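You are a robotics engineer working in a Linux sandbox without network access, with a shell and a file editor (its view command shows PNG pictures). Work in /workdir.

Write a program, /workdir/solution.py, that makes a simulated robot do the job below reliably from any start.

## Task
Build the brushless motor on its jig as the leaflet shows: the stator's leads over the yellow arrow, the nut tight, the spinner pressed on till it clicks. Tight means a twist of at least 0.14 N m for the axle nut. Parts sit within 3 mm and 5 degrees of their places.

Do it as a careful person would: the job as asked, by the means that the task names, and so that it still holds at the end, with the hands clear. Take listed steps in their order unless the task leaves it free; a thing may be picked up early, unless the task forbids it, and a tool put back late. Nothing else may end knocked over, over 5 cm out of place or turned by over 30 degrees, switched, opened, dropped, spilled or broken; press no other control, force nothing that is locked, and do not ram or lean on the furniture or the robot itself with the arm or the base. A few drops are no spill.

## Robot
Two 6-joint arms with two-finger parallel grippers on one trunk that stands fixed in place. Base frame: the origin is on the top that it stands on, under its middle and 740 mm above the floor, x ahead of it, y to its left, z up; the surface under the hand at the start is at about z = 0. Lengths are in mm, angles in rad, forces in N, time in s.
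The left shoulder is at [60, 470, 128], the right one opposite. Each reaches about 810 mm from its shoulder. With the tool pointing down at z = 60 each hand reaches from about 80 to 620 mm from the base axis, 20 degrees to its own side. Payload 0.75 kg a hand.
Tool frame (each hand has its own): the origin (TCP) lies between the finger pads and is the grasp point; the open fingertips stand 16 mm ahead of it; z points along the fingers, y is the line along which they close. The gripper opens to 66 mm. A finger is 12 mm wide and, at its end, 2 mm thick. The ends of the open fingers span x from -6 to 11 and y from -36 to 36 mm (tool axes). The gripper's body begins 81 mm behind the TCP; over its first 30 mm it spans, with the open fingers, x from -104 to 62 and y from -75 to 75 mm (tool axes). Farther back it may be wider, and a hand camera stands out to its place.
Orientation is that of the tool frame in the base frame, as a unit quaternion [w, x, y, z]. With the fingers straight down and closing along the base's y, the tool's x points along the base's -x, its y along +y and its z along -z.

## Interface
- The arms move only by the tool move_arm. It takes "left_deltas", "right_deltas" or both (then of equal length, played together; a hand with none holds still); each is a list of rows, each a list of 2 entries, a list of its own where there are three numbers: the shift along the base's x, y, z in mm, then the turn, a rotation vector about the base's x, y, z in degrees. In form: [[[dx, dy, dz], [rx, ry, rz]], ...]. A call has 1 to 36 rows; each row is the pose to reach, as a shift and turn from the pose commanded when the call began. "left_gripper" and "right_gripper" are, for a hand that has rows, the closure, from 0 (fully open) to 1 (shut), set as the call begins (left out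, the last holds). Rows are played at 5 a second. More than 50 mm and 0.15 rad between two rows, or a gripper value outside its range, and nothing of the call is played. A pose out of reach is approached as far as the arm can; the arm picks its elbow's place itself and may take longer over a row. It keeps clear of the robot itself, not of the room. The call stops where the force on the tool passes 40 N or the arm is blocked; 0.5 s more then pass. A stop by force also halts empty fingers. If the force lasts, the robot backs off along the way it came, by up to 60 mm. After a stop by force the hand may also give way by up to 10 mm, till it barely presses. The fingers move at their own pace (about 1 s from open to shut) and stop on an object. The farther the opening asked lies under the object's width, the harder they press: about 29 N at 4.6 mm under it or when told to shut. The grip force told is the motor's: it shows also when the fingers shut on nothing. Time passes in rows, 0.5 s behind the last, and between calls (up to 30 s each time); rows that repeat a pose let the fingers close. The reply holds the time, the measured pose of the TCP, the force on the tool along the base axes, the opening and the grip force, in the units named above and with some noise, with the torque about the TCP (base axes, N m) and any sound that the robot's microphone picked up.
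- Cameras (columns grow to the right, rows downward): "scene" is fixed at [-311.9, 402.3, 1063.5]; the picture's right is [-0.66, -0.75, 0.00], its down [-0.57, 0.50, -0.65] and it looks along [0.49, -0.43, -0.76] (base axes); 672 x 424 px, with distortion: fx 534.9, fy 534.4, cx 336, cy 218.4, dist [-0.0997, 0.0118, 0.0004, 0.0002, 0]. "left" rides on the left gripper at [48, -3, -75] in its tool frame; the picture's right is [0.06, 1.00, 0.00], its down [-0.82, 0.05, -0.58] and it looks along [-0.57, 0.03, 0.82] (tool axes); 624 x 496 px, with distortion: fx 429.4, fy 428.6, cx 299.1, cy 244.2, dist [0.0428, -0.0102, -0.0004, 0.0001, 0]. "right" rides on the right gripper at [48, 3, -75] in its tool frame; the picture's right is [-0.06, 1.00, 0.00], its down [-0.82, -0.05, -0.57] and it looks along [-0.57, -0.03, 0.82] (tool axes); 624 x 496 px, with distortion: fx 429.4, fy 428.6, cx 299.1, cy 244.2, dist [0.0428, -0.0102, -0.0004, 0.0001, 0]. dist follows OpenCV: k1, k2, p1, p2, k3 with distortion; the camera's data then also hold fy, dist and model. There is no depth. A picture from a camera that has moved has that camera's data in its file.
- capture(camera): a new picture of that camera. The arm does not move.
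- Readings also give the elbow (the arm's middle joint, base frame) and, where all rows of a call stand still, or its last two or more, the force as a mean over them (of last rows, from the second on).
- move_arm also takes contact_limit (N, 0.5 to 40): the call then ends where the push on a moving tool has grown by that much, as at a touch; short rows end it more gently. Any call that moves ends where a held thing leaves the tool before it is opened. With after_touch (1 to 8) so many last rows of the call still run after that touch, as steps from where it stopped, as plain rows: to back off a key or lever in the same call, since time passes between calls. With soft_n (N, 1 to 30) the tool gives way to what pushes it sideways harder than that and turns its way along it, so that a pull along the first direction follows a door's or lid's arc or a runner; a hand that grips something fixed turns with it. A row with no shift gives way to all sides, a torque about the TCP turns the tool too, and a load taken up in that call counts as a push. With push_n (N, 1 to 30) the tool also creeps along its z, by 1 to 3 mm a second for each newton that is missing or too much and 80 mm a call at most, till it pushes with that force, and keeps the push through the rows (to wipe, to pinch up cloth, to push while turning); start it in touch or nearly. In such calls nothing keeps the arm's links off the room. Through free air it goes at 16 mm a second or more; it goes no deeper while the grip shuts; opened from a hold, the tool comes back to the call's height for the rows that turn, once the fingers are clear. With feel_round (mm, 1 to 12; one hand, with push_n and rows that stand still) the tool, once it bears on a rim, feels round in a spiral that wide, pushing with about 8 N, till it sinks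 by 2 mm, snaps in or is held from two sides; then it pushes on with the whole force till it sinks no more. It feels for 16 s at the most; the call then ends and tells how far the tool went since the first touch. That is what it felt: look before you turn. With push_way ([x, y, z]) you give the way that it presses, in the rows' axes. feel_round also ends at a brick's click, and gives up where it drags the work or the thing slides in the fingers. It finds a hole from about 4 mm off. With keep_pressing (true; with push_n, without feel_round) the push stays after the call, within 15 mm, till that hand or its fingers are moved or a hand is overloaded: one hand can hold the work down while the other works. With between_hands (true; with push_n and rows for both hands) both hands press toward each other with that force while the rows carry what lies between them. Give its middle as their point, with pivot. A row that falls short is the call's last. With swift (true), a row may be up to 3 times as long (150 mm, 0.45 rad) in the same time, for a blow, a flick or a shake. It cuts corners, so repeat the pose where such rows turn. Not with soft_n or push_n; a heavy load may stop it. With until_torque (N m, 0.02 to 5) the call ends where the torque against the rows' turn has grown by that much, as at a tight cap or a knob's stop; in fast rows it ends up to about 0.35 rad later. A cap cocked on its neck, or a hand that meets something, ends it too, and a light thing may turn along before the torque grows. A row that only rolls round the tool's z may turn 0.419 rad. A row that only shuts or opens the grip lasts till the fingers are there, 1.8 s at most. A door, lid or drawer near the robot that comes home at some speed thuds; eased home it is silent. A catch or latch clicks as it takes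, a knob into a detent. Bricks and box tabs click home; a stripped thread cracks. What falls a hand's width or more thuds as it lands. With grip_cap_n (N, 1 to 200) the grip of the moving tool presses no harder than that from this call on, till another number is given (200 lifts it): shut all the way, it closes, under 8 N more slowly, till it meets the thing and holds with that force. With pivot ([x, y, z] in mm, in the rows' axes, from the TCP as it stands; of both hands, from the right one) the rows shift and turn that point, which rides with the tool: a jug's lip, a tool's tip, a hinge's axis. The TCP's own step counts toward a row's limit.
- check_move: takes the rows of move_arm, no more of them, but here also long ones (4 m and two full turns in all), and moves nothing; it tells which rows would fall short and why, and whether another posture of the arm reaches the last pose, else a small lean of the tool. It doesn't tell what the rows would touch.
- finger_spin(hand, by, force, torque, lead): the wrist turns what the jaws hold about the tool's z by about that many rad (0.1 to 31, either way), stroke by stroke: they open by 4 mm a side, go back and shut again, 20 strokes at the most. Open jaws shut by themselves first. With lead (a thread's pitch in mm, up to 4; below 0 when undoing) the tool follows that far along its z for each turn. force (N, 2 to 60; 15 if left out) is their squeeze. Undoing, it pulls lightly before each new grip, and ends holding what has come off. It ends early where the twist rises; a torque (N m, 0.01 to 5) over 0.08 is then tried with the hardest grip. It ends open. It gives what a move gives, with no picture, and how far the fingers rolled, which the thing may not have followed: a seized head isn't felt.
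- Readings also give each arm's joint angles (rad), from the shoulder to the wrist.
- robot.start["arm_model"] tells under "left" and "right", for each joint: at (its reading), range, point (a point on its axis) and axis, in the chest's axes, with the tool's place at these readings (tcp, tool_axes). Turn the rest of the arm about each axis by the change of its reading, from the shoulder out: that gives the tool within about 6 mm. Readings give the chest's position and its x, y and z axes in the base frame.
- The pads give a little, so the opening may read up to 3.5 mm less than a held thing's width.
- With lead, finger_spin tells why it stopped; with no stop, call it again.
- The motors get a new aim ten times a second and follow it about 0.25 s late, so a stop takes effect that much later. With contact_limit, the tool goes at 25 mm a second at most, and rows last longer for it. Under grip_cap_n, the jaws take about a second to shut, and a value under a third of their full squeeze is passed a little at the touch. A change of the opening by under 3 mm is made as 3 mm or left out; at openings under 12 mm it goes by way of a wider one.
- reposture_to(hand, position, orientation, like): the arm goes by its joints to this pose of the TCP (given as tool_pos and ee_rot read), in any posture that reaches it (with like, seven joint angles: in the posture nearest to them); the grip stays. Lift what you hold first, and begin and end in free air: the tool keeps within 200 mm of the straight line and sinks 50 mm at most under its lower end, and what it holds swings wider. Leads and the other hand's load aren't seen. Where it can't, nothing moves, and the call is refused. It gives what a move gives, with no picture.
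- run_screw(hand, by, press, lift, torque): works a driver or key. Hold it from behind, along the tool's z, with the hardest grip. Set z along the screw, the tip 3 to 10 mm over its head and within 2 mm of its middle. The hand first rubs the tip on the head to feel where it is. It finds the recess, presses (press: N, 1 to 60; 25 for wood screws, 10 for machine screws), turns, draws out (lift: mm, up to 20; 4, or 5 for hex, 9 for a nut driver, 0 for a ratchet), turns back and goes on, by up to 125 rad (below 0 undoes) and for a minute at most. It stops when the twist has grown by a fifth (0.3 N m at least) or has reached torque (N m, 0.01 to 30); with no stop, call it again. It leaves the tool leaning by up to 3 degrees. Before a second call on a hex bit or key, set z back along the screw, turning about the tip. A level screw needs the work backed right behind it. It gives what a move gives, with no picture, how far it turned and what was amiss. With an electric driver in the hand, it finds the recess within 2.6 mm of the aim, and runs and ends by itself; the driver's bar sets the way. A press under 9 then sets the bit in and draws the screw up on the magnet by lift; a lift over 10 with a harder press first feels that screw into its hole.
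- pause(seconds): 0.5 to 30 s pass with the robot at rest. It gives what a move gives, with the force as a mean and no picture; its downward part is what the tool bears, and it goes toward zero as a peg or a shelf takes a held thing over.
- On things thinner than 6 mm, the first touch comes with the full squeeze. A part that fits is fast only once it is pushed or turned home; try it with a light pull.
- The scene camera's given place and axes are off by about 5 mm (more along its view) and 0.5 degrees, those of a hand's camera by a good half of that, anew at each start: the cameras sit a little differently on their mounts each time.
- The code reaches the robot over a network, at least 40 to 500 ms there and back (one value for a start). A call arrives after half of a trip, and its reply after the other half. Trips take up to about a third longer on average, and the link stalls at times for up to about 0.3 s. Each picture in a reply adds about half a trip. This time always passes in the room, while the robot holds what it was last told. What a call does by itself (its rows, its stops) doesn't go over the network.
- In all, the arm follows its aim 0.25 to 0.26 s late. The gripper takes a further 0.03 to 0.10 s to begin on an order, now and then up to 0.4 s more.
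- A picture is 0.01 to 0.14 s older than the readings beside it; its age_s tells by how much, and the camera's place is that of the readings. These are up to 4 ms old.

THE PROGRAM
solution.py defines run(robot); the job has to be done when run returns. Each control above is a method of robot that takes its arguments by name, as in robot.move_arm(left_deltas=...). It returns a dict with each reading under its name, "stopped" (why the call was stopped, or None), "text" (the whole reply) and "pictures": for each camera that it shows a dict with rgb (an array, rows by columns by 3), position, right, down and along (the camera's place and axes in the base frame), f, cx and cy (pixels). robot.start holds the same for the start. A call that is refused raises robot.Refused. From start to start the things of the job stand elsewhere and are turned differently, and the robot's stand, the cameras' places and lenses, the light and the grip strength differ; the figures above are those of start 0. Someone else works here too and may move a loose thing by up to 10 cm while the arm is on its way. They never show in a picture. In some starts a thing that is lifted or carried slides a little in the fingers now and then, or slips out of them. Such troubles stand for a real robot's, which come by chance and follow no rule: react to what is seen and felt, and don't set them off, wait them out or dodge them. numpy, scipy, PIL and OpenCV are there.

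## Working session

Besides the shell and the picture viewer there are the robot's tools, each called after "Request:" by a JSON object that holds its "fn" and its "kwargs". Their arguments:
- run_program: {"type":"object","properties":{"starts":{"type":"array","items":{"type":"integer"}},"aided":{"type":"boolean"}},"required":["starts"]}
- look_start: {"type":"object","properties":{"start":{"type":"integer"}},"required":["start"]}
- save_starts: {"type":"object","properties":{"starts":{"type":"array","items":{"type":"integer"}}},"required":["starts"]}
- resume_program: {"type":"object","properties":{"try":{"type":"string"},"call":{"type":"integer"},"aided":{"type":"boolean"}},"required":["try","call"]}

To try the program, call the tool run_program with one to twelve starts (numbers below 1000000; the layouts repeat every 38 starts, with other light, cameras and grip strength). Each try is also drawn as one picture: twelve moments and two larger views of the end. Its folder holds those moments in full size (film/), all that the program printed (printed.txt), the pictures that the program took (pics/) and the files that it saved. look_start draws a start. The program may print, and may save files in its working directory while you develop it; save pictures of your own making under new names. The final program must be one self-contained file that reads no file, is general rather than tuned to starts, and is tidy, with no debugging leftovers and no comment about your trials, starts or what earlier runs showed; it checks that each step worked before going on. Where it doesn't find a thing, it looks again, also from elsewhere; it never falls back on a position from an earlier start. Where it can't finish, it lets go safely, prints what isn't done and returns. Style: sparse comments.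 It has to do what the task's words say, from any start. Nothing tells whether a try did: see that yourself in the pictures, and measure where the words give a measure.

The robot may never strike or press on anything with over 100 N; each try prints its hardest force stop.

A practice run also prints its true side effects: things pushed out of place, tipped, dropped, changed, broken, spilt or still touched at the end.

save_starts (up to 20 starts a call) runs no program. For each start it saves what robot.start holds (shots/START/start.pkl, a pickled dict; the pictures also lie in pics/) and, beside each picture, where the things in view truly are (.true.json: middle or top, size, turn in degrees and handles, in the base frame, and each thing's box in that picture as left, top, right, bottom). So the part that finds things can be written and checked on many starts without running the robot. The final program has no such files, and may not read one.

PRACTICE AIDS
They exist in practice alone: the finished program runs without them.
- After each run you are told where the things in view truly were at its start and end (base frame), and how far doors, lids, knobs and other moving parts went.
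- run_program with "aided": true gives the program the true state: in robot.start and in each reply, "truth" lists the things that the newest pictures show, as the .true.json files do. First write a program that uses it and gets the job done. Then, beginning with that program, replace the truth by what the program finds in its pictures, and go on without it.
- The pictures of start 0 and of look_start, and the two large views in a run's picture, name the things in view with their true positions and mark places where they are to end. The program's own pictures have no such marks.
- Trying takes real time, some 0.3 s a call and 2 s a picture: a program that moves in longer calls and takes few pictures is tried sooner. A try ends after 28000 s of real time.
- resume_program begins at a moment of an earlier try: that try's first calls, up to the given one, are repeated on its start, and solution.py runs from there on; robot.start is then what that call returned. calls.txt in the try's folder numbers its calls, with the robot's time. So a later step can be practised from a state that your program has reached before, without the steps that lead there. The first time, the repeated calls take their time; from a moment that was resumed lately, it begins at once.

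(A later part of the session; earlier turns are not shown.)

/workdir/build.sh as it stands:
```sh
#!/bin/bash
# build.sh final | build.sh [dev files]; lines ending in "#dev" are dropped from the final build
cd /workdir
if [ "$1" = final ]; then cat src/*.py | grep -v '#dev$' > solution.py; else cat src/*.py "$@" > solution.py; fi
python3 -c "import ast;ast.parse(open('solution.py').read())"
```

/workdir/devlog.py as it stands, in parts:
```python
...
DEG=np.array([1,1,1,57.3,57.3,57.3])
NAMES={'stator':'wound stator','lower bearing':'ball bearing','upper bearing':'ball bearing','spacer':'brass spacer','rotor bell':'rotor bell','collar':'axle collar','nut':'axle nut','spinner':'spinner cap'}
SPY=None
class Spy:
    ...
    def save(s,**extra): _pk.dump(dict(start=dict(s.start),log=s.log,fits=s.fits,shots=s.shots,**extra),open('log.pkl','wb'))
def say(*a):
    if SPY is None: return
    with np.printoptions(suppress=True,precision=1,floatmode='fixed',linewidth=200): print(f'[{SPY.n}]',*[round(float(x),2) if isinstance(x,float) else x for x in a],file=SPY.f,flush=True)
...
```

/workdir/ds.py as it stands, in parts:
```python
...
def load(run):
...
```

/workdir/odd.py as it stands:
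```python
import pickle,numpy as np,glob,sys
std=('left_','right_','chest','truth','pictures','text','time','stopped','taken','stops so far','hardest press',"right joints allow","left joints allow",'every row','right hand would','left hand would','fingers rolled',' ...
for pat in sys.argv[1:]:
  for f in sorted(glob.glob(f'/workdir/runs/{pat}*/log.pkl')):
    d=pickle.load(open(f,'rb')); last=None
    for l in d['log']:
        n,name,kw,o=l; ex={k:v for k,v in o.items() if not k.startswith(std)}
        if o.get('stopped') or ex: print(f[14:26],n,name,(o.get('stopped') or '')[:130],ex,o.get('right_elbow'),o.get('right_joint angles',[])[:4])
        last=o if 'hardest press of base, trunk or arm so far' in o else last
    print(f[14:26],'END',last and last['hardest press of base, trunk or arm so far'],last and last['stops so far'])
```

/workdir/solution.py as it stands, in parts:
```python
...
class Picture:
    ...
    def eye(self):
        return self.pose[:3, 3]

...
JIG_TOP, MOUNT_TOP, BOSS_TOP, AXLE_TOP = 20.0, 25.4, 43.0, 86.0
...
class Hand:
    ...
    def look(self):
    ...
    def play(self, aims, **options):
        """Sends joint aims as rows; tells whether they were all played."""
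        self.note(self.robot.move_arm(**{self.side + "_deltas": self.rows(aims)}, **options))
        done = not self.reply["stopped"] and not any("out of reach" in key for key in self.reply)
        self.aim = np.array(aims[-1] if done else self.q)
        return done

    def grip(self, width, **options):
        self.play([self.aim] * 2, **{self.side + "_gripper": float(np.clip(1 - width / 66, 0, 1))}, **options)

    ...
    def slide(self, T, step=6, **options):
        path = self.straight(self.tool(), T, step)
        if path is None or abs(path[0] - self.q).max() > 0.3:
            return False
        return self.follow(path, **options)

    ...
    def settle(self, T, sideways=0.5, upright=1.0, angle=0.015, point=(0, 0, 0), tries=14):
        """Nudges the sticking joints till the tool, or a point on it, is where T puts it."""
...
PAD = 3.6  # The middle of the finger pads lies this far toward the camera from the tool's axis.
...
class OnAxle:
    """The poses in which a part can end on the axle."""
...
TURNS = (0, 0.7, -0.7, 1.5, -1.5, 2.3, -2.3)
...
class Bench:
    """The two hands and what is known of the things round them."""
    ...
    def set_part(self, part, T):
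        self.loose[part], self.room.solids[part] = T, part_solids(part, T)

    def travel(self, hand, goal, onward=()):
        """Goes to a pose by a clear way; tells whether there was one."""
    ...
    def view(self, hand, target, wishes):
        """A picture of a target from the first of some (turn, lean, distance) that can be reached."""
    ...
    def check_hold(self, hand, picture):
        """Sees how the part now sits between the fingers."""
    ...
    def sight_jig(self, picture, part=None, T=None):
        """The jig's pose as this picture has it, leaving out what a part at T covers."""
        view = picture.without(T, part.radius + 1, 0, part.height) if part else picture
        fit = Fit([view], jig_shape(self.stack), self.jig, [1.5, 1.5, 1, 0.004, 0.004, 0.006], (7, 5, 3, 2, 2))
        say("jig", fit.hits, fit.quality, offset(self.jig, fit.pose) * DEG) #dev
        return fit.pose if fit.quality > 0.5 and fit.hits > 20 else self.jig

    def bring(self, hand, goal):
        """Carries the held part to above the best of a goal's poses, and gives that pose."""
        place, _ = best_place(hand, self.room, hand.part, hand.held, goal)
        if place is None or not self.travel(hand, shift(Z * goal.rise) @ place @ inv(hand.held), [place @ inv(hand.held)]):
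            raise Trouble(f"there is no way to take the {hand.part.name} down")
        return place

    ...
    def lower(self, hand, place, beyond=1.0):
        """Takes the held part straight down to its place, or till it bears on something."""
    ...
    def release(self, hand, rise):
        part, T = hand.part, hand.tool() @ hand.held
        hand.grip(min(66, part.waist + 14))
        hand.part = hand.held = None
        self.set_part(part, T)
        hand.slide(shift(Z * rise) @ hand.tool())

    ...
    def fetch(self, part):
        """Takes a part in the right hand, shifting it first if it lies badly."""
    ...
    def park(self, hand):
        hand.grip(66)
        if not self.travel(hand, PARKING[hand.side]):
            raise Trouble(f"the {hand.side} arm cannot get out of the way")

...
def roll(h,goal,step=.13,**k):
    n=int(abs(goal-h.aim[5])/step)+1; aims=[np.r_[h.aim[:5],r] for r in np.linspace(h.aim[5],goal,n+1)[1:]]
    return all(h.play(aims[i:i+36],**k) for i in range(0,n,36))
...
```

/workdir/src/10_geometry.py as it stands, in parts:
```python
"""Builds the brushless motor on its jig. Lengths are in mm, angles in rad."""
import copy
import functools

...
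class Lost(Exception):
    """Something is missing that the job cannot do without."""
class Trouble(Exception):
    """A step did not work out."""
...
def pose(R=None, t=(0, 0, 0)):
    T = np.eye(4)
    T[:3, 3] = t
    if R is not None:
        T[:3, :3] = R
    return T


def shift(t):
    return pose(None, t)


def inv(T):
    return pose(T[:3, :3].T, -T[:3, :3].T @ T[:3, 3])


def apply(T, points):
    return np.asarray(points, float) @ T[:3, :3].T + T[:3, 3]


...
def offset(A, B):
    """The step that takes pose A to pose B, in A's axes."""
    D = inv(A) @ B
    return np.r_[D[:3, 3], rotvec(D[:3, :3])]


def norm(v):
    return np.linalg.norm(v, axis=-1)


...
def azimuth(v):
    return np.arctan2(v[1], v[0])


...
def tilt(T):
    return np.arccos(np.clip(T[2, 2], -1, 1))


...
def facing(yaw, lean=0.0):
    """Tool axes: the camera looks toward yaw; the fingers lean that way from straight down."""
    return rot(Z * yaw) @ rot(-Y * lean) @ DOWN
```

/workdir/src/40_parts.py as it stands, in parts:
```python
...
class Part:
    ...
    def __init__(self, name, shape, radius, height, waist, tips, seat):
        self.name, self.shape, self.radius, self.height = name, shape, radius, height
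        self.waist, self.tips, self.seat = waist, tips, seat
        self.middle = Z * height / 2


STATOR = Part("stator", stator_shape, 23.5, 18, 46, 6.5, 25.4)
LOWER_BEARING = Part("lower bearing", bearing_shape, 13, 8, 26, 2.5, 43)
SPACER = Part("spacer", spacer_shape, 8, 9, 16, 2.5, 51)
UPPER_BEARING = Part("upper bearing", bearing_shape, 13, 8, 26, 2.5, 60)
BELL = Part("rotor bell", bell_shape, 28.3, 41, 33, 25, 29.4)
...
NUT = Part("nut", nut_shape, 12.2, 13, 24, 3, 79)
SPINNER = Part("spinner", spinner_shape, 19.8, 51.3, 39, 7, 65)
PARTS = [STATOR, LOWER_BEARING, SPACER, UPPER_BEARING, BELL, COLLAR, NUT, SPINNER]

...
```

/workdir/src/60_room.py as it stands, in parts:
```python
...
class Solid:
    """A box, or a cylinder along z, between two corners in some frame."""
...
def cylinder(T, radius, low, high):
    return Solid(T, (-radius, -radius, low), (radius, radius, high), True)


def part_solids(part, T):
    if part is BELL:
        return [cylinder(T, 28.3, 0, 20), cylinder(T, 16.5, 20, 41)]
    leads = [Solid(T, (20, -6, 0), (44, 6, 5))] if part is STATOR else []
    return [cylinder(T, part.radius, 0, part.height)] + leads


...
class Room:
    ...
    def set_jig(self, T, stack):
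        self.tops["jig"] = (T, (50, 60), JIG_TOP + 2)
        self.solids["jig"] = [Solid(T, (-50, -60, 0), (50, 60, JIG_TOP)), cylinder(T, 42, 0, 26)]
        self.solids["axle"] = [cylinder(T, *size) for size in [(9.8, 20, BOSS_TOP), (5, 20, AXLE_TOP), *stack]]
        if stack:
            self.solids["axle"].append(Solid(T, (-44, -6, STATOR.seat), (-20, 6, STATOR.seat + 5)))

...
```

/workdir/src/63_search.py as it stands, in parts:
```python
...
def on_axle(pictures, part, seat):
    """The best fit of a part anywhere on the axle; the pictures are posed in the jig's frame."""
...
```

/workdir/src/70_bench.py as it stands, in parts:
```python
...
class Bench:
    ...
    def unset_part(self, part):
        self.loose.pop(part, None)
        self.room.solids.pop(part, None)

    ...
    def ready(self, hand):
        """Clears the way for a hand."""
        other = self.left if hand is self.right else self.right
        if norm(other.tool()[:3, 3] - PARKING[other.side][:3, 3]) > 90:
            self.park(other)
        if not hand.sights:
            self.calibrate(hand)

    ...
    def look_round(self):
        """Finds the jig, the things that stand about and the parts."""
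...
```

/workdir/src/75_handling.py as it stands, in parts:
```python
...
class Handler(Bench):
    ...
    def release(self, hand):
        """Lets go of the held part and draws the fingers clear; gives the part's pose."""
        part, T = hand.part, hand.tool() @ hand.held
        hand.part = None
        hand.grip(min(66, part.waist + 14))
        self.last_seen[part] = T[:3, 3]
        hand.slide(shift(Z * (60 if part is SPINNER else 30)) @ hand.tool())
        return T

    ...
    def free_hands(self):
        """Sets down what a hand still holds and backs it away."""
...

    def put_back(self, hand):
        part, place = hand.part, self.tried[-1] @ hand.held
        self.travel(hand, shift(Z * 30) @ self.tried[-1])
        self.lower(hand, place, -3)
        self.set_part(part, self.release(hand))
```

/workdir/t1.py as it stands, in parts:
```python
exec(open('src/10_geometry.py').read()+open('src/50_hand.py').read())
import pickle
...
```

View /workdir/pics/m.png

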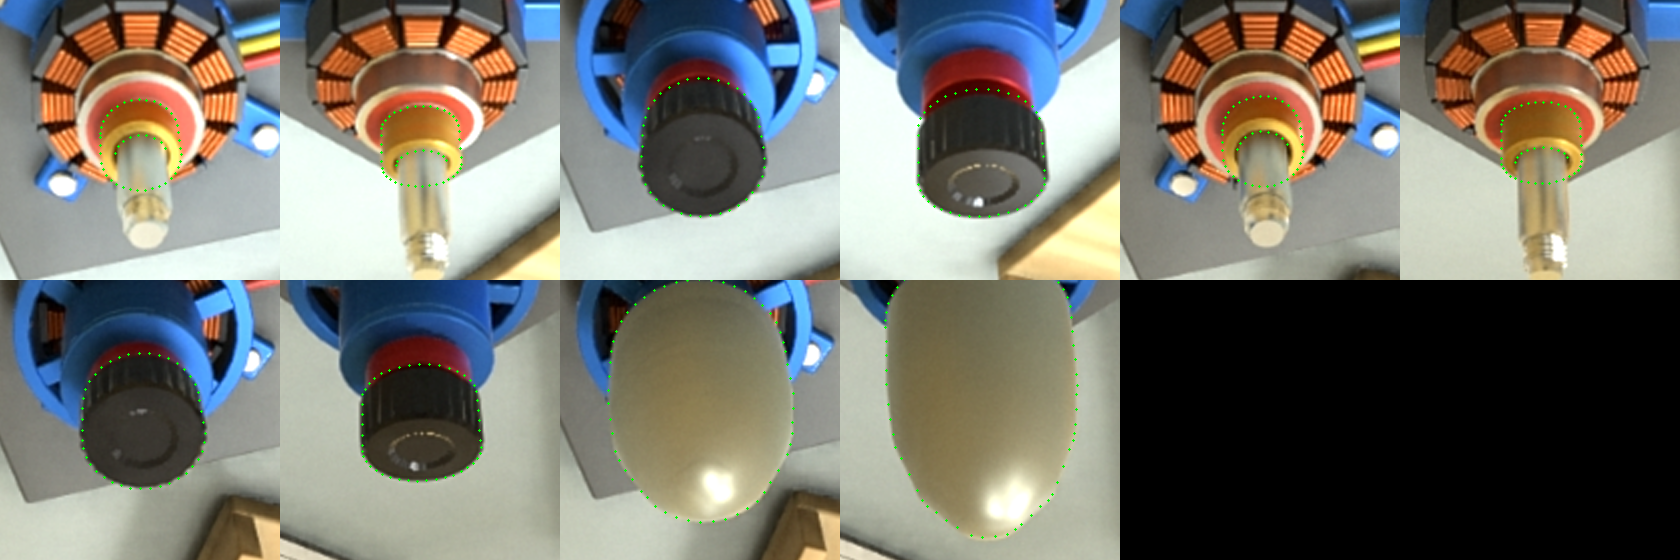

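```bash
cd /workdir && cat > src/80_job.py <<'E'


# ---------------------------------------------------------------- the job

NUT_START, NUT_PITCH, ROLL_END = 85.0, 1.25, 2.72
NUT_TORQUE = 0.19  # More than the 0.14 N m asked for, as the reading is noisy.


class Builder(Handler):
    def inspect(self, part):
        """How far a part on the axle is off its seat; None if it is not on the axle."""
        hand, seat = self.right, OnAxle(np.eye(4), part).poses[0]
        hand.grip(66)
        pictures = []
        for first, lean in ((0.5, 0.1), (0, 0.5), (-1.2, 0.3)):
            picture = self.view(hand, apply(self.jig @ seat, part.middle), [(first + turn, lean, 175) for turn in TURNS])
            if picture:
                picture.pose = inv(self.sight_jig(picture, part, self.jig @ seat)) @ picture.pose
                pictures.append(picture)
            if len(pictures) > 1:
                fit = on_axle(pictures, part, seat)
                say("inspect", part.name, fit.hits, fit.quality, offset(seat, fit.pose) * DEG, "truth", truth(part, self.jig @ fit.pose)) #dev
                if fit.quality > 0.55:
                    self.set_part(part, self.jig @ fit.pose)
                    return offset(seat, fit.pose)
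        return None

    def line_up(self, on_jig, height):
        """Brings the held part to a height over its place on the jig; gives the place as last seen."""
        hand = self.right
        for _ in range(5):
            picture = hand.look()
            self.check_hold(hand, picture)
            place = self.sight_jig(picture, hand.part, hand.tool() @ hand.held) @ on_jig
            over = shift(Z * height) @ place
            miss = offset(over, hand.tool() @ hand.held)
            say("miss", miss * DEG) #dev
            if norm(miss[:2]) < 0.9 and abs(miss[2]) < 2 and norm(miss[3:5]) < 0.03 and abs(miss[5]) < 0.035:
                break
            if norm(miss[:3]) > 5 or norm(miss[3:]) > 0.06:
                hand.slide(over @ inv(hand.held), 4)
            hand.settle(over @ inv(hand.held), 0.6, 1.3, 0.015, hand.held[:3, 3])
        if norm(offset(over, hand.tool() @ hand.held)[:2]) > 3:
            raise Trouble(f"the {hand.part.name} cannot be lined up with the axle")
        return place

    def thread_on(self, part):
        """Lowers the held part over the axle till it rests."""
        hand, goal = self.right, OnAxle(self.jig, part)
        rest = NUT_START - NUT.seat if part is NUT else 0
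        on_jig = inv(self.jig) @ self.bring(hand, goal) @ shift(Z * rest)
        place = self.line_up(on_jig, goal.rise - rest - 10)
        gap = self.lower(hand, place, BOSS_TOP + 5 - STATOR.seat if part is STATOR else -1)
        for _ in range(5):
            if gap < 3:
                return
            if part in (LOWER_BEARING, SPACER, UPPER_BEARING) and part.seat + gap < AXLE_TOP - 12:
                return  # It slides the rest of the way by itself.
            place = self.line_up(on_jig, max(gap + 4, BOSS_TOP + 3.5 - STATOR.seat) if gap < 20 or part is not STATOR else gap - 1)
            gap = self.lower(hand, place, -1, 3)
        if gap >= 3:
            raise Trouble(f"the {part.name} does not go down the axle")

    def grip_nut(self, foot, force):
        """Takes a new grip on the nut, with the wrist wound back."""
        hand = self.right
        hand.grip(38)
        hand.roll(-ROLL_END)
        self.sight_jig(hand.look(), NUT, self.jig @ shift(Z * foot))
        tool = pose(facing(azimuth(-hand.tool()[:3, 0])), apply(self.jig, Z * (foot + NUT.tips + 16)))
        if norm(offset(tool, hand.tool())[:3]) > 6:
            hand.slide(tool, 4)
        hand.settle(tool, 0.9, 1.2, 0.02)
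        hand.grip(0, grip_cap_n=force)
        say("nut grip", hand.width, hand.reply["right_grasp_force"], offset(tool, hand.tool()) * DEG, hand.force) #dev
        if hand.width < NUT.waist - 6:
            raise Trouble("the nut has come off the axle")

    def wrench(self, friction):
        """Twists the gripped nut little by little; tells whether it bears the torque asked for."""
        hand, twists = self.right, [0, 0]
        for _ in range(22):
            hand.play([hand.aim + [0, 0, 0, 0, 0, 0.014]] * 3)
            twists.append(hand.moment - friction)
            if sorted(twists)[-2] > NUT_TORQUE:
                break
        say("wrench", friction, np.array(twists) * 100, hand.width) #dev
        return sorted(twists)[-2]

    def tighten(self, foot):
        """Runs the nut down, stroke by stroke, and makes it tight."""
        hand, frictions, twists = self.right, [0.03], []
        if hand.part:
            hand.part = None
            end = hand.q[5] + np.clip(2.5 / (norm(hand.held[:2, 3]) + 0.1), 1, 5)
        else:
            yaw = azimuth(self.jig[:3, 3] - hand.chain.shoulder)
            if not self.travel(hand, pose(facing(yaw), apply(self.jig, Z * (foot + NUT.height + 24)))):
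                raise Trouble("there is no way to the nut")
            self.grip_nut(foot, 17)
            end = ROLL_END
        for _ in range(12):
            start = hand.q[5]
            free = hand.roll(min(end, ROLL_END), until_torque=0.13)
            foot, end = foot - (hand.q[5] - start) * NUT_PITCH / (2 * np.pi), ROLL_END
            say("stroke", free, start, hand.q[5], foot, hand.moment, hand.force, hand.width, hand.reply["stopped"], offset(self.jig, hand.tool())[:3]) #dev
            if free:
                frictions.append(hand.moment)
            if foot < NUT.seat - 3:
                break
            if not free or foot < NUT.seat - 0.5:
                self.grip_nut(max(foot, NUT.seat), 200)
                twists.append(self.wrench(max(np.median(frictions), 0.02)))
                if twists[-1] > NUT_TORQUE or len(twists) > 2 and sorted(twists)[-2] > 0.15:
                    hand.grip(38)
                    hand.slide(shift(Z * 30) @ hand.tool())
                    return True
            else:
                self.grip_nut(foot, 17)
        raise Trouble("the nut does not get tight")

    def press_home(self):
        """Presses on the spinner with the fingers astride its tip; tells whether it has clicked."""
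        hand = self.right
        yaw = azimuth(self.jig[:3, 3] - hand.chain.shoulder)
        tool = pose(facing(yaw), apply(self.jig, Z * (SPINNER.seat + 42))) @ shift([-PAD, 0, -16])
        hand.grip(24)
        if not self.travel(hand, shift(Z * 22) @ tool):
            raise Trouble("there is no way to the spinner")
        hand.settle(shift(Z * 5) @ tool, 0.6, 1.5, 0.02)
        for depth in range(-2, 16, 2):
            free = hand.slide(shift(-Z * depth) @ tool, 30)
            say("press", depth, free, offset(tool, hand.tool()) * DEG, hand.force, hand.width, hand.sounds) #dev
            if not free or hand.force[2] > (12 if "snap" in hand.sounds else 30):
                break
        hand.grip(45)
        hand.slide(shift(Z * 30) @ tool)
        return "snap" in hand.sounds

    def mount(self, part):
        """Gets one part on to the axle, made fast if it needs that, and checks it."""
        hand, fast, touched = self.right, part not in (NUT, SPINNER), False
        for _ in range(10):
            try:
                self.free_hands()
                self.ready(hand)
                miss = self.inspect(part) if touched and part not in self.loose else None
                highest_rest = 3.3 + (NUT_START - NUT.seat) * (part is NUT and not fast)
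                if (miss is None or norm(miss[:2]) > 2.5 or not -3 < miss[2] < highest_rest
                        or norm(miss[3:5]) > 0.07 or abs(miss[5]) > 0.07 and part is STATOR):
                    touched, fast = True, part not in (NUT, SPINNER)
                    self.fetch(part)
                    hand.sounds = ""
                    self.thread_on(part)
                    if part is NUT:
                        fast = self.tighten(NUT_START)
                    else:
                        self.release(hand)
                    continue
                if fast:
                    self.unset_part(part)
                    self.stack += [(radius, part.seat + low, part.seat + high) for radius, low, high in part.bulk]
                    return self.set_jig(self.jig)
                self.unset_part(part)
                fast = self.tighten(NUT.seat + max(miss[2] - 1, 0)) if part is NUT else self.press_home()
            except (Trouble, self.robot.Refused) as trouble:
                say("TROUBLE", trouble) #dev
                last = trouble
        raise Lost(str(last))


def run(robot):
    builder, left_to_do = Builder(robot), list(PARTS)
    try:
        builder.look_round()
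        while left_to_do:
            mark(left_to_do[0].name, builder) #dev
            builder.mount(left_to_do[0])
            left_to_do.pop(0)
    except (Lost, Trouble, robot.Refused) as trouble:
        print(f"Stopped: {trouble}. Not done: {', '.join(part.name for part in left_to_do)}.")
    for step in (builder.free_hands, lambda: builder.park(builder.left), lambda: builder.park(builder.right)):
        with contextlib.suppress(Trouble, robot.Refused):
            step()
E
python3 - <<'E'
s=open('src/10_geometry.py').read()
s=s.replace("import copy\n","import contextlib\nimport copy\n")
open('src/10_geometry.py','w').write(s)
s=open('src/40_parts.py').read()
s=s.replace('''        self.middle = Z * height / 2
''','''        self.middle = Z * height / 2
        self.bulk = [(radius, 0, height)]
''')
s=s.replace('''PARTS = [''','''BELL.bulk = [(28.3, 0, 20), (16.5, 20, 41)]
PARTS = [''')
open('src/40_parts.py','w').write(s)
s=open('src/60_room.py').read()
s=s.replace('''    if part is BELL:
        return [cylinder(T, 28.3, 0, 20), cylinder(T, 16.5, 20, 41)]
''','').replace("return [cylinder(T, part.radius, 0, part.height)] + leads","return [cylinder(T, *size) for size in part.bulk] + leads")
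open('src/60_room.py','w').write(s)
E
cat > d7.py <<'E'
def truth(part,T,anywhere=False):
    if SPY is None or not SPY.truth: return ''
    pool=[t for l in SPY.log[-90:] for t in l[3].get('truth',[])] if anywhere else SPY.truth
    c=apply(T,part.middle+(X*11 if part is STATOR else 0)); ts=[t for t in pool if t['name']==NAMES[part.name]]
    if not ts: return None
    j=[t for t in SPY.start['truth'] if t['name']=='motor jig']
    if j and hasattr(SPY,'jig0'): c=apply(inv(SPY.jig0),c)+[*j[0]['centre'][:2],0]
    t=min(ts,key=lambda t:norm(c-t['centre'])); return f"{(c-t['centre']).round(1)} T{np.degrees(tilt(T)):.0f}/{t['tilt']}"
_cal=Bench.calibrate
def _cal2(b,h):
    _cal(b,h)
    if h is b.right: SPY.jig0=b.jig.copy(); SPY.extra['jig0']=b.jig.copy()
Bench.calibrate=_cal2
def mark(tag,b=None):
    if tag=='survey': SPY.extra.setdefault('survey',[]).append(SPY.n); return
    say('=====',tag); dump(b,tag)
def _enc(v):
    if isinstance(v,Part): return ('@part',v.name)
    if isinstance(v,Solid): return ('@solid',v.__dict__)
    if isinstance(v,dict): return {_enc(k):_enc(x) for k,x in v.items()}
    if isinstance(v,list): return [_enc(x) for x in v]
    return v
def _dec(v):
    if isinstance(v,tuple) and len(v)==2 and isinstance(v[0],str) and v[0]=='@part': return {p.name:p for p in PARTS}[v[1]]
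    if isinstance(v,tuple) and len(v)==2 and isinstance(v[0],str) and v[0]=='@solid': o=Solid.__new__(Solid); o.__dict__.update(v[1]); return o
    if isinstance(v,dict): return {_dec(k):_dec(x) for k,x in v.items()}
    if isinstance(v,list): return [_dec(x) for x in v]
    return v
def dump(b,tag):
    hs=lambda h:{k:v for k,v in h.__dict__.items() if k not in('robot','chain','reply')}
    _pk.dump(dict(n=SPY.n,start=dict(SPY.start),jig0=SPY.jig0,state=_enc(dict(right=hs(b.right),left=hs(b.left),room=b.room.__dict__,bench={k:v for k,v in b.__dict__.items() if k not in('robot','left','right','room')}))),open(f'state_{tag}.pkl','wb'))
def restore(r,run,tag):
    d=_pk.load(open(f'/workdir/runs/{run}/state_{tag}.pkl','rb')); now=r.start; r.start=d['start']; r.n=d['n']; r.jig0=d['jig0']; b=Builder(r); s=_dec(d['state'])
    for h in(b.right,b.left): h.__dict__.update(s[h.side]); h.reply=now
    b.room.__dict__.update(s['room']); b.__dict__.update(s['bench']); return b
RESUME=None
_run=run
def run(robot):
    r=Spy(robot); r.extra={}; t0=_tm.time()
    try:
        if RESUME:
            b=restore(r,*RESUME[:2]); k=[p.name for p in PARTS].index(RESUME[1])
            for part in PARTS[k:k+RESUME[2]]: mark(part.name,b); b.mount(part)
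            b.park(b.right)
        else: _run(r)
    except Exception: say(_tb.format_exc()); print('EXCEPTION')
    say('time',_tm.time()-t0,_tm.process_time()); r.save(**r.extra)
E
./build.sh devlog.py d7.py && python3 -m pyflakes solution.py 2>/dev/null | head; grep -n "self.bring\|def bring" src/*.py
```

```text
src/75_handling.py:58:    def bring(self, hand, goal):
src/75_handling.py:89:        part, place = hand.part, self.bring(hand, goal)
src/80_job.py:51:        on_jig = inv(self.jig) @ self.bring(hand, goal) @ shift(Z * rest)
```

```bash
cd /workdir && python3 - <<'E'
s=open('src/80_job.py').read()
a=s.index('        gap = self.lower(hand, place, BOSS_TOP + 5'); b=s.index('    def grip_nut(')
s=s[:a]+'''        gate = BOSS_TOP + 3.5 - STATOR.seat
        gap = self.lower(hand, place, gate + 1 if part is STATOR else -1)
        for _ in range(5):
            if gap < 3:
                return
            if part in (LOWER_BEARING, SPACER, UPPER_BEARING) and part.seat + gap < AXLE_TOP - 12:
                return  # It slides the rest of the way by itself.
            place = self.line_up(on_jig, gate if part is STATOR and gap < gate + 4 else gap + 4)
            gap = self.lower(hand, place, -1, 3)
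        if gap >= 3:
            raise Trouble(f"the {part.name} does not go down the axle")

'''+s[b:]
s=s.replace('''        if hand.part:
            hand.part = None
''','''        self.room.solids[NUT] = part_solids(NUT, self.jig @ shift(Z * foot))
        if hand.part:
            hand.part = None
''')
a=s.index('    def mount(self'); b=s.index('def run(robot)')
s=s[:a]+'''    def put_on(self, part):
        """Fetches a part and leaves it on the axle; tells whether it is fast there."""
        self.fetch(part)
        self.right.sounds = ""
        self.thread_on(part)
        if part is NUT:
            return self.tighten(NUT_START)
        self.release(self.right)
        return part is not SPINNER

    def mount(self, part):
        """Goes on with a part till it is seen to sit right, and is fast if it has to be."""
        fast, trouble, self.tried = part not in (NUT, SPINNER), None, []
        for _ in range(12):
            try:
                if trouble:
                    self.recover(part)
                    trouble = None
                miss = self.inspect(part) if self.tried and part not in self.loose else None
                loose_nut = (NUT_START - NUT.seat) * (part is NUT and not fast)
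                if (miss is None or norm(miss[:2]) > 2.5 or not -3 < miss[2] < 3.3 + loose_nut
                        or norm(miss[3:5]) > 0.07 or part is STATOR and abs(miss[5]) > 0.07):
                    fast = part not in (NUT, SPINNER)
                    fast = self.put_on(part)
                elif not fast:
                    del self.loose[part]
                    fast = self.tighten(NUT.seat + max(miss[2] - 1, 0)) if part is NUT else self.press_home()
                else:
                    self.unset_part(part)
                    self.stack += [(radius, part.seat + low, part.seat + high) for radius, low, high in part.bulk]
                    return self.set_jig(self.jig)
            except (Trouble, self.robot.Refused) as error:
                say("TROUBLE", error) #dev
                trouble = error
        raise Lost(trouble or f"the {part.name} does not stay in its place")


'''+s[b:]
open('src/80_job.py','w').write(s)
s=open('src/75_handling.py').read()
s=s.replace('''        self.last_seen[part] = T[:3, 3]
        hand.slide''','''        self.room.solids[part] = part_solids(part, T)
        hand.slide''')
s=s.replace('''    def put_back(''','''    def recover(self, part):
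        if part not in self.loose:
            self.last_seen[part] = min((hand.tool()[:3, 3] for hand in (self.left, self.right)), key=lambda P: P[2])
        self.free_hands()
        self.ready(self.right)

    def put_back(''')
open('src/75_handling.py','w').write(s)
E
./build.sh devlog.py d7.py
```

```text
(no output)
```

Request:
{"fn": "run_program", "kwargs": {"starts": [39,42,47,69], "aided": true}}

```text
start 39: the program ran to its end; ended at 628 s after 509 calls; force stops 0; side effects: none; picture: runs/018_start39/film.png
truly, at the start (base frame, mm): wound stator middle [109.0, 65.0, 9.0], turned -124.0 degrees; ball bearing middle [175.0, 86.0, 23.0], turned -60.0 degrees; ball bearing middle [228.0, -5.0, 23.0], turned -60.0 degrees; brass spacer middle [310.0, 42.0, 24.0], turned -60.0 degrees; rotor bell middle [317.0, -317.0, 33.0], turned -52.0 degrees; axle collar middle [266.0, -345.0, 22.0], turned -62.0 degrees; axle nut middle [456.0, -86.0, 7.0], turned -19.0 degrees; spinner cap middle [386.0, -423.0, 31.0], turned -63.0 degrees; stator parts board middle [250.0, 66.0, 17.0], turned -60.0 degrees; motor jig middle [330.0, -150.0, 43.0], turned -90.0 degrees; rotor parts board middle [336.0, -358.0, 17.0], turned -62.0 degrees; motor leaflet middle [610.0, -137.0, 133.0], turned -89.0 degrees
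truly, at the end (base frame, mm): wound stator middle [109.0, 65.0, 9.0], turned -124.0 degrees; ball bearing middle [175.0, 86.0, 23.0], turned -60.0 degrees; ball bearing middle [228.0, -5.0, 23.0], turned -60.0 degrees; brass spacer middle [310.0, 42.0, 24.0], turned -60.0 degrees; rotor bell middle [317.0, -317.0, 33.0], turned -52.0 degrees; axle collar middle [266.0, -345.0, 22.0], turned -62.0 degrees; axle nut middle [456.0, -86.0, 7.0], turned -19.0 degrees; spinner cap middle [386.0, -423.0, 31.0], turned -63.0 degrees; rotor parts board middle [336.0, -358.0, 17.0], turned -62.0 degrees; motor jig middle [330.0, -150.0, 43.0], turned -90.0 degrees; motor leaflet middle [610.0, -137.0, 133.0], turned -89.0 degrees
Stopped: the stator is nowhere to be seen. Not done: stator, lower bearing, spacer, upper bearing, rotor bell, collar, nut, spinner.

start 42: the program ran to its end; ended at 825 s after 703 calls; force stops 0; side effects: none; picture: runs/018_start42/film.png
truly, at the start (base frame, mm): wound stator middle [274.0, 162.0, 9.0], turned 77.0 degrees; ball bearing middle [339.0, 106.0, 23.0], turned -98.0 degrees; ball bearing middle [325.0, 2.0, 23.0], turned -98.0 degrees; brass spacer middle [419.0, -11.0, 24.0], turned -98.0 degrees; rotor bell middle [456.0, -132.0, 21.0], turned -11.0 degrees; axle collar middle [253.0, -337.0, 22.0], turned -71.0 degrees; axle nut middle [134.0, -159.0, 7.0], turned -61.0 degrees; spinner cap middle [280.0, -415.0, 32.0], turned 105.0 degrees; stator parts board middle [386.0, 44.0, 17.0], turned -98.0 degrees; motor jig middle [330.0, -150.0, 43.0], turned -90.0 degrees; rotor parts board middle [319.0, -362.0, 17.0], turned -71.0 degrees; motor leaflet middle [613.0, -102.0, 133.0], turned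 -89.0 degrees
truly, at the end (base frame, mm): wound stator middle [319.0, -150.0, 34.0], turned -90.0 degrees; ball bearing middle [330.0, -150.0, 47.0], turned -111.0 degrees; ball bearing middle [330.0, -150.0, 64.0], turned -114.0 degrees; brass spacer middle [330.0, -150.0, 56.0], turned -93.0 degrees; rotor bell middle [331.0, -149.0, 50.0], turned 4.0 degrees; spinner cap middle [331.0, -149.0, 90.0], turned -88.0 degrees; rotor parts board middle [319.0, -363.0, 17.0], turned -71.0 degrees; motor jig middle [330.0, -150.0, 43.0], turned -90.0 degrees

start 47: the program ran to its end; ended at 950 s after 617 calls; force stops 0; side effects: none; picture: runs/018_start47/film.png
truly, at the start (base frame, mm): wound stator middle [305.0, 150.0, 18.0], turned -77.0 degrees; ball bearing middle [251.0, 91.0, 23.0], turned -75.0 degrees; ball bearing middle [278.0, -11.0, 23.0], turned -75.0 degrees; brass spacer middle [370.0, 14.0, 24.0], turned -75.0 degrees; rotor bell middle [267.0, -388.0, 27.0], turned -77.0 degrees; axle collar middle [333.0, -338.0, 22.0], turned -93.0 degrees; axle nut middle [185.0, -106.0, 7.0], turned 37.0 degrees; spinner cap middle [460.0, -159.0, 19.0], turned 95.0 degrees; stator parts board middle [319.0, 52.0, 17.0], turned -75.0 degrees; motor jig middle [330.0, -150.0, 43.0], turned -90.0 degrees; motor leaflet middle [612.0, -136.0, 133.0], turned -92.0 degrees; rotor parts board middle [386.0, -385.0, 17.0], turned -93.0 degrees
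truly, at the end (base frame, mm): wound stator middle [305.0, 150.0, 18.0], turned -77.0 degrees; ball bearing middle [251.0, 91.0, 23.0], turned -75.0 degrees; ball bearing middle [278.0, -11.0, 23.0], turned -75.0 degrees; brass spacer middle [370.0, 14.0, 24.0], turned -75.0 degrees; rotor bell middle [267.0, -388.0, 27.0], turned -77.0 degrees; axle collar middle [333.0, -338.0, 22.0], turned -93.0 degrees; axle nut middle [185.0, -106.0, 7.0], turned 37.0 degrees; spinner cap middle [460.0, -159.0, 19.0], turned 95.0 degrees; rotor parts board middle [386.0, -385.0, 17.0], turned -93.0 degrees; motor jig middle [330.0, -150.0, 43.0], turned -90.0 degrees; stator parts board middle [319.0, 52.0, 17.0], turned -75.0 degrees
Stopped: the stator is nowhere to be seen. Not done: stator, lower bearing, spacer, upper bearing, rotor bell, collar, nut, spinner.

start 69: the program ran to its end; ended at 1106 s after 1127 calls; force stops 0; side effects: none; picture: runs/018_start69/film.png
truly, at the start (base frame, mm): wound stator middle [205.0, -1.0, 9.0], turned 122.0 degrees; ball bearing middle [254.0, 112.0, 23.0], turned -73.0 degrees; ball bearing middle [286.0, 11.0, 23.0], turned -73.0 degrees; brass spacer middle [376.0, 40.0, 24.0], turned -73.0 degrees; rotor bell middle [204.0, -342.0, 21.0], turned 84.0 degrees; axle collar middle [295.0, -295.0, 22.0], turned -90.0 degrees; axle nut middle [376.0, -284.0, 19.0], turned 158.0 degrees; spinner cap middle [245.0, -475.0, 19.0], turned 73.0 degrees; rotor parts board middle [350.0, -340.0, 17.0], turned -90.0 degrees; motor jig middle [330.0, -150.0, 43.0], turned -90.0 degrees
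truly, at the end (base frame, mm): wound stator middle [313.0, -151.0, 34.0], turned -88.0 degrees; rotor bell middle [324.0, -151.0, 50.0], turned 110.0 degrees; axle collar middle [324.0, -150.0, 73.0], turned -82.0 degrees; axle nut middle [324.0, -151.0, 86.0], turned -27.0 degrees; spinner cap middle [295.0, -232.0, 19.0], turned 89.0 degrees; rotor parts board middle [350.0, -340.0, 17.0], turned -90.0 degrees; motor jig middle [324.0, -151.0, 43.0], turned -89.0 degrees; motor leaflet middle [582.0, -59.0, 133.0], turned -94.0 degrees; stator parts board middle [323.0, 75.0, 17.0], turned -72.0 degrees
Stopped: there is no way to take the spinner down. Not done: spinner.
```

```bash
cd /workdir; cat > dv.sh <<'E'
#!/bin/bash
# dv.sh RUN [from] [to] : dev.txt without routine lines
awk -v a=${2:-0} -v b=${3:-99999} '{n=substr($1,2,length($1)-2)+0; if($1!~/^\[/ || (n>=a && n<=b)) print}' runs/$1/dev.txt | grep -vE "${X:-\] (travel|cal|flaws|down|miss|jig|settled|gripped) }" | sed 's/np.float64//g; s/array//g' | cut -c1-${W:-170}
E
chmod +x dv.sh; ./dv.sh 018_start39 | head -50; echo; ./dv.sh 018_start47 | grep -v find | head -30;  python3 odd.py 018 | cut -c1-220
```

```text
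[7] leaflet 0.74
[109] board 0.7818674 [(115, 0.28), (195, 0.5), (168, 0.41), (312, 0.75)]
[109] board 0.72985435 [(109, 0.29), (132, 0.38), (153, 0.45), (309, 0.81)]
[109] find stator [(0.92, ([116.0,  52.0,  13.0])), (0.9, ([116.0,  52.0,  13.0])), (0.26, ([226.0, -12.0,  20.0]))]
[109] found stator 0.92 [ 0.6 -0.6  3.5] T0/0
[109] find rotor bell [(0.88, ([ 316.0, -322.0,   33.0])), (0.33, ([301.0, 113.0,  21.0])), (0.29, ([217.0, -21.0,  16.0]))]
[109] found rotor bell 0.88 [-1.1 -0.4  0.5] T1/0
[109] find lower bearing [(0.92, ([225.0, -11.0,  27.0])), (0.92, ([173.0,  80.0,  23.0])), (0.46, ([ 265.0, -349.0,   21.0]))]
[109] found lower bearing 0.92 [-0.7 -0.9  4.1] T2/0
[109] find upper bearing [(0.92, ([173.0,  80.0,  23.0])), (0.46, ([ 265.0, -349.0,   21.0])), (0.38, ([307.0,  37.0,  28.0]))]
[109] found upper bearing 0.92 [ 0.5 -0.1  0.3] T0/0
[109] find collar [(0.76, ([ 265.0, -349.0,   23.0])), (0.28, ([214.0, -52.0,   7.0])), (0.24, ([453.0, -92.0,  13.0]))]
[109] found collar 0.76 [-1.3  0.7  0.7] T0/0
[109] find spacer [(0.78, ([306.0,  37.0,  28.0])), (0.35, ([286.0, 182.0,  21.0])), (0.34, ([128.0,  91.0,   6.0]))]
[109] found spacer 0.78 [-1.  -0.5  3.8] T0/0
[109] find nut [(0.88, ([454.0, -91.0,  10.0])), (0.4, ([268.0, 111.0,  15.0])), (0.32, ([ 395.0, -274.0,    5.0]))]
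[109] found nut 0.88 [-0.5 -1.3  3.1] T1/0
[109] find spinner [(0.47, ([ 293.0, -455.0,   26.0])), (0.44, ([217.0, -36.0,  23.0])), (0.44, ([155.0,  46.0,  36.0]))]
[109] found spinner 0.47 [-93.4 -26.8  -4.8] T100/91
[109] ===== stator
[113] locate stator 71 0.99 [ 2.2 -2.2 -4.4 -0.2 -0.7 -0.2] truth [ 0.2  2.4 -0.8] T0/0
[116] locate stator 71 0.99 [ 1.4 -0.6 -4.3  0.6 -0.7  0.1] truth [-0.1  0.7 -0.7] T1/0
[119] locate stator 72 1.0 [ 1.8 -0.6 -4.4  0.4 -0.6  0.0] truth [-0.4  1.  -0.8] T0/0
[131] find stator [(0.78, ([116.0,  54.0,   9.0])), (0.21, ([140.0,  74.0,  11.0])), (0.19, ([85.0, 42.0,  9.0]))]
[131] found stator 0.78 [0.2 0.8 0.5] T0/0
[134] locate stator 71 0.99 [ 0.7 -1.1 -1.1 -0.4 -0.3  0.2] truth [ 0.3  2.  -0.5] T1/0
[137] locate stator 72 1.0 [ 0.4  0.2 -1.3  0.4 -0.4  0.5] truth [-0.2  0.8 -0.8] T1/0
[140] locate stator 70 0.97 [ 0.7  0.6 -1.6  0.4 -0.5  0.5] truth [-0.6  0.7 -1. ] T1/0
[152] find stator [(0.63, ([115.0,  54.0,   9.0])), (0.63, ([115.0,  54.0,   9.0])), (0.44, ([141.0, 101.0,  -3.0]))]
[227] find stator [(0.64, ([115.0,  54.0,   8.0])), (0.64, ([115.0,  54.0,   8.0])), (0.24, ([ 286.0, -346.0,   23.0]))]
[227] found stator 0.64 [-0.3  1.6 -0.7] T1/0
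[230] locate stator 72 1.0 [-0.1 -0.8 -0.1 -0.3  0.6 -0.1] truth [ 0.1  2.3 -0.8] T1/0
[233] locate stator 72 1.0 [-0.4  0.9 -0.1  0.4  0.5  0.2] truth [-0.5  0.7 -0.9] T1/0
[236] locate stator 72 1.0 [-0.5  1.1 -0.1  0.7  0.5  0.3] truth [-0.5  0.5 -0.8] T1/0
[248] find stator [(0.48, ([116.0,  54.0,   9.0])), (0.48, ([116.0,  54.0,   9.0])), (0.32, ([140.0, 108.0, -13.0]))]
[323] find stator [(0.49, ([115.0,  54.0,   8.0])), (0.49, ([115.0,  54.0,   8.0])), (0.25, ([ 289.0, -344.0,   17.0]))]
[371] find stator [(0.49, ([115.0,  55.0,   7.0])), (0.49, ([115.0,  55.0,   7.0])), (0.25, ([ 289.0, -344.0,   17.0]))]
[371] found stator 0.49 [-0.5  1.8 -1.3] T1/0
[374] locate stator 71 0.99 [-0.1 -0.8  0.6 -0.1  0.9  0.1] truth [-0.1  2.5 -0.9] T1/0
[377] locate stator 71 0.99 [-0.7  1.0  0.5  0.7  0.7  0.4] truth [-0.5  0.7 -1. ] T1/0
[380] locate stator 72 1.0 [-0.7  1.1  0.4  0.6  0.8  0.3] truth [-0.6  0.7 -1.1] T1/0
[380] TROUBLE the stator cannot be made out
[395] find stator [(0.38, ([141.0,  99.0,  -3.0])), (0.32, ([116.0,  52.0,  11.0])), (0.32, ([116.0,  52.0,  11.0]))]
[470] find stator [(0.33, ([115.0,  53.0,   8.0])), (0.33, ([115.0,  53.0,   8.0])), (0.31, ([ 282.0, -345.0,   34.0]))]
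[503] find stator [(0.34, ([115.0,  54.0,   7.0])), (0.34, ([115.0,  54.0,   7.0])), (0.31, ([ 282.0, -345.0,   34.0]))]
[509] time 1059.62 308.74

[7] leaflet 0.49
[109] board 0.83660865 [(149, 0.33), (206, 0.55), (137, 0.33), (325, 0.8)]
[109] board 0.76872134 [(203, 0.45), (153, 0.35), (127, 0.29), (340, 0.74)]
[109] found stator 0.76 [0.7 0.  0.7] T26/27
[109] found rotor bell 0.82 [-0.9  0.2  1.7] T15/15
[109] found lower bearing 0.92 [0.7 0.4 0.9] T1/0
[109] found upper bearing 0.92 [0.1 0.3 1.8] T1/0
[109] found collar 0.85 [-0.4  0.2  1.9] T0/0
[109] found spacer 0.82 [ 0.  -0.5  1.5] T0/0
[109] found nut 0.8 [ 0.4 -0.1  0.1] T1/0
[109] found spinner 0.8 [0.1 0.7 2. ] T90/91
[109] ===== stator
[113] locate stator 64 0.73 [-0.6 -0.3 -0.2  0.3  0.7 -0.0] truth [1.1 0.3 0.3] T26/27
[116] locate stator 52 0.59 [ 0.1 -5.6 -1.1 -0.6  0.6 26.6] truth [ 1.6  0.2 -0.6] T25/27
[119] locate stator 57 0.65 [-0.1 -1.9 -0.8 -1.1  0.1  2.8] truth [ 0.7  0.8 -0.5] T24/27
[206] found stator 0.65 [ 0.7 -0.3  0.8] T25/27
[209] locate stator 62 0.7 [-0.4 -0.3 -0.1  0.4  0.6 -0.0] truth [ 0.9 -0.   0.5] T26/27
[212] locate stator 56 0.64 [ 0.1 -2.4 -0.8 -0.8  0.0  2.9] truth [ 0.3  0.8 -0.7] T25/27
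[215] locate stator 59 0.67 [ 0.1 -2.6 -0.9 -1.0  0.1  3.0] truth [ 0.4  1.  -0.8] T24/27
[350] found stator 0.58 [0.5 0.4 0.2] T25/27
[353] locate stator 61 0.69 [-0.5  0.5  0.1  0.8  0.6  0.4] truth [0.9 0.1 0.3] T26/27
[356] locate stator 49 0.56 [-0.4 -0.3 -0.4 -0.6 -0.2  3.3] truth [1.  0.  0.1] T25/27
[359] locate stator 48 0.55 [ 0.2  0.2 -2.0  8.5  0.2 -4.6] truth [ 0.2  1.3 -2.7] T34/27
[479] found stator 0.43 [ 0.5  0.8 -0.4] T25/27
[482] locate stator 60 0.68 [-0.5  0.8  0.5  0.3  0.1  1.4] truth [1.1 0.2 0.5] T26/27
[485] locate stator 47 0.53 [ 0.1 -3.0 -0.4 -1.1 -0.5  4.1] truth [ 0.2  2.4 -1.5] T24/27
[488] locate stator 60 0.68 [ 0.0 -1.0 -0.4 -1.0 -0.5  2.4] truth [ 0.6  1.  -0.8] T24/27
[488] TROUBLE the stator cannot be made out
[617] time 1352.68 327.45
018_start39/ END None None
018_start42/ 581 move_arm stopped in row 5 (right hand): the torque grew by the amount asked; the commanded pose is now the measured one {} [147.0, -366.2, 401.9] [0.873, 0.264, 0.0, 1.663]
018_start42/ 664 move_arm  {'heard': 'snap'} [153.9, -416.1, 414.0] [0.518, 0.166, 0.0, 2.162]
018_start42/ END None None
018_start47/ END None None
018_start69/ 456 move_arm stopped in row 4 (right hand): the torque grew by the amount asked; the commanded pose is now the measured one {} [144.1, -361.0, 401.0] [0.913, 0.272, 0.0, 1.656]
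018_start69/ 488 move_arm stopped in row 10 (right hand): the held thing left the tool; the commanded pose is now the measured one {} [150.0, -358.8, 398.0] [0.888, 0.291, 0.0, 1.634]
018_start69/ 514 move_arm stopped in row 4 (right hand): the torque grew by the amount asked; the commanded pose is now the measured one {} [143.0, -362.9, 402.1] [0.916, 0.264, 0.0, 1.674]
018_start69/ 545 move_arm stopped in row 7 (right hand): the torque grew by the amount asked; the commanded pose is now the measured one {} [145.1, -364.1, 402.1] [0.895, 0.264, 0.0, 1.663]
018_start69/ 581 move_arm stopped in row 3 (right hand): the torque grew by the amount asked; the commanded pose is now the measured one {} [141.0, -363.9, 403.1] [0.923, 0.255, 0.0, 1.681]
018_start69/ END None None
```

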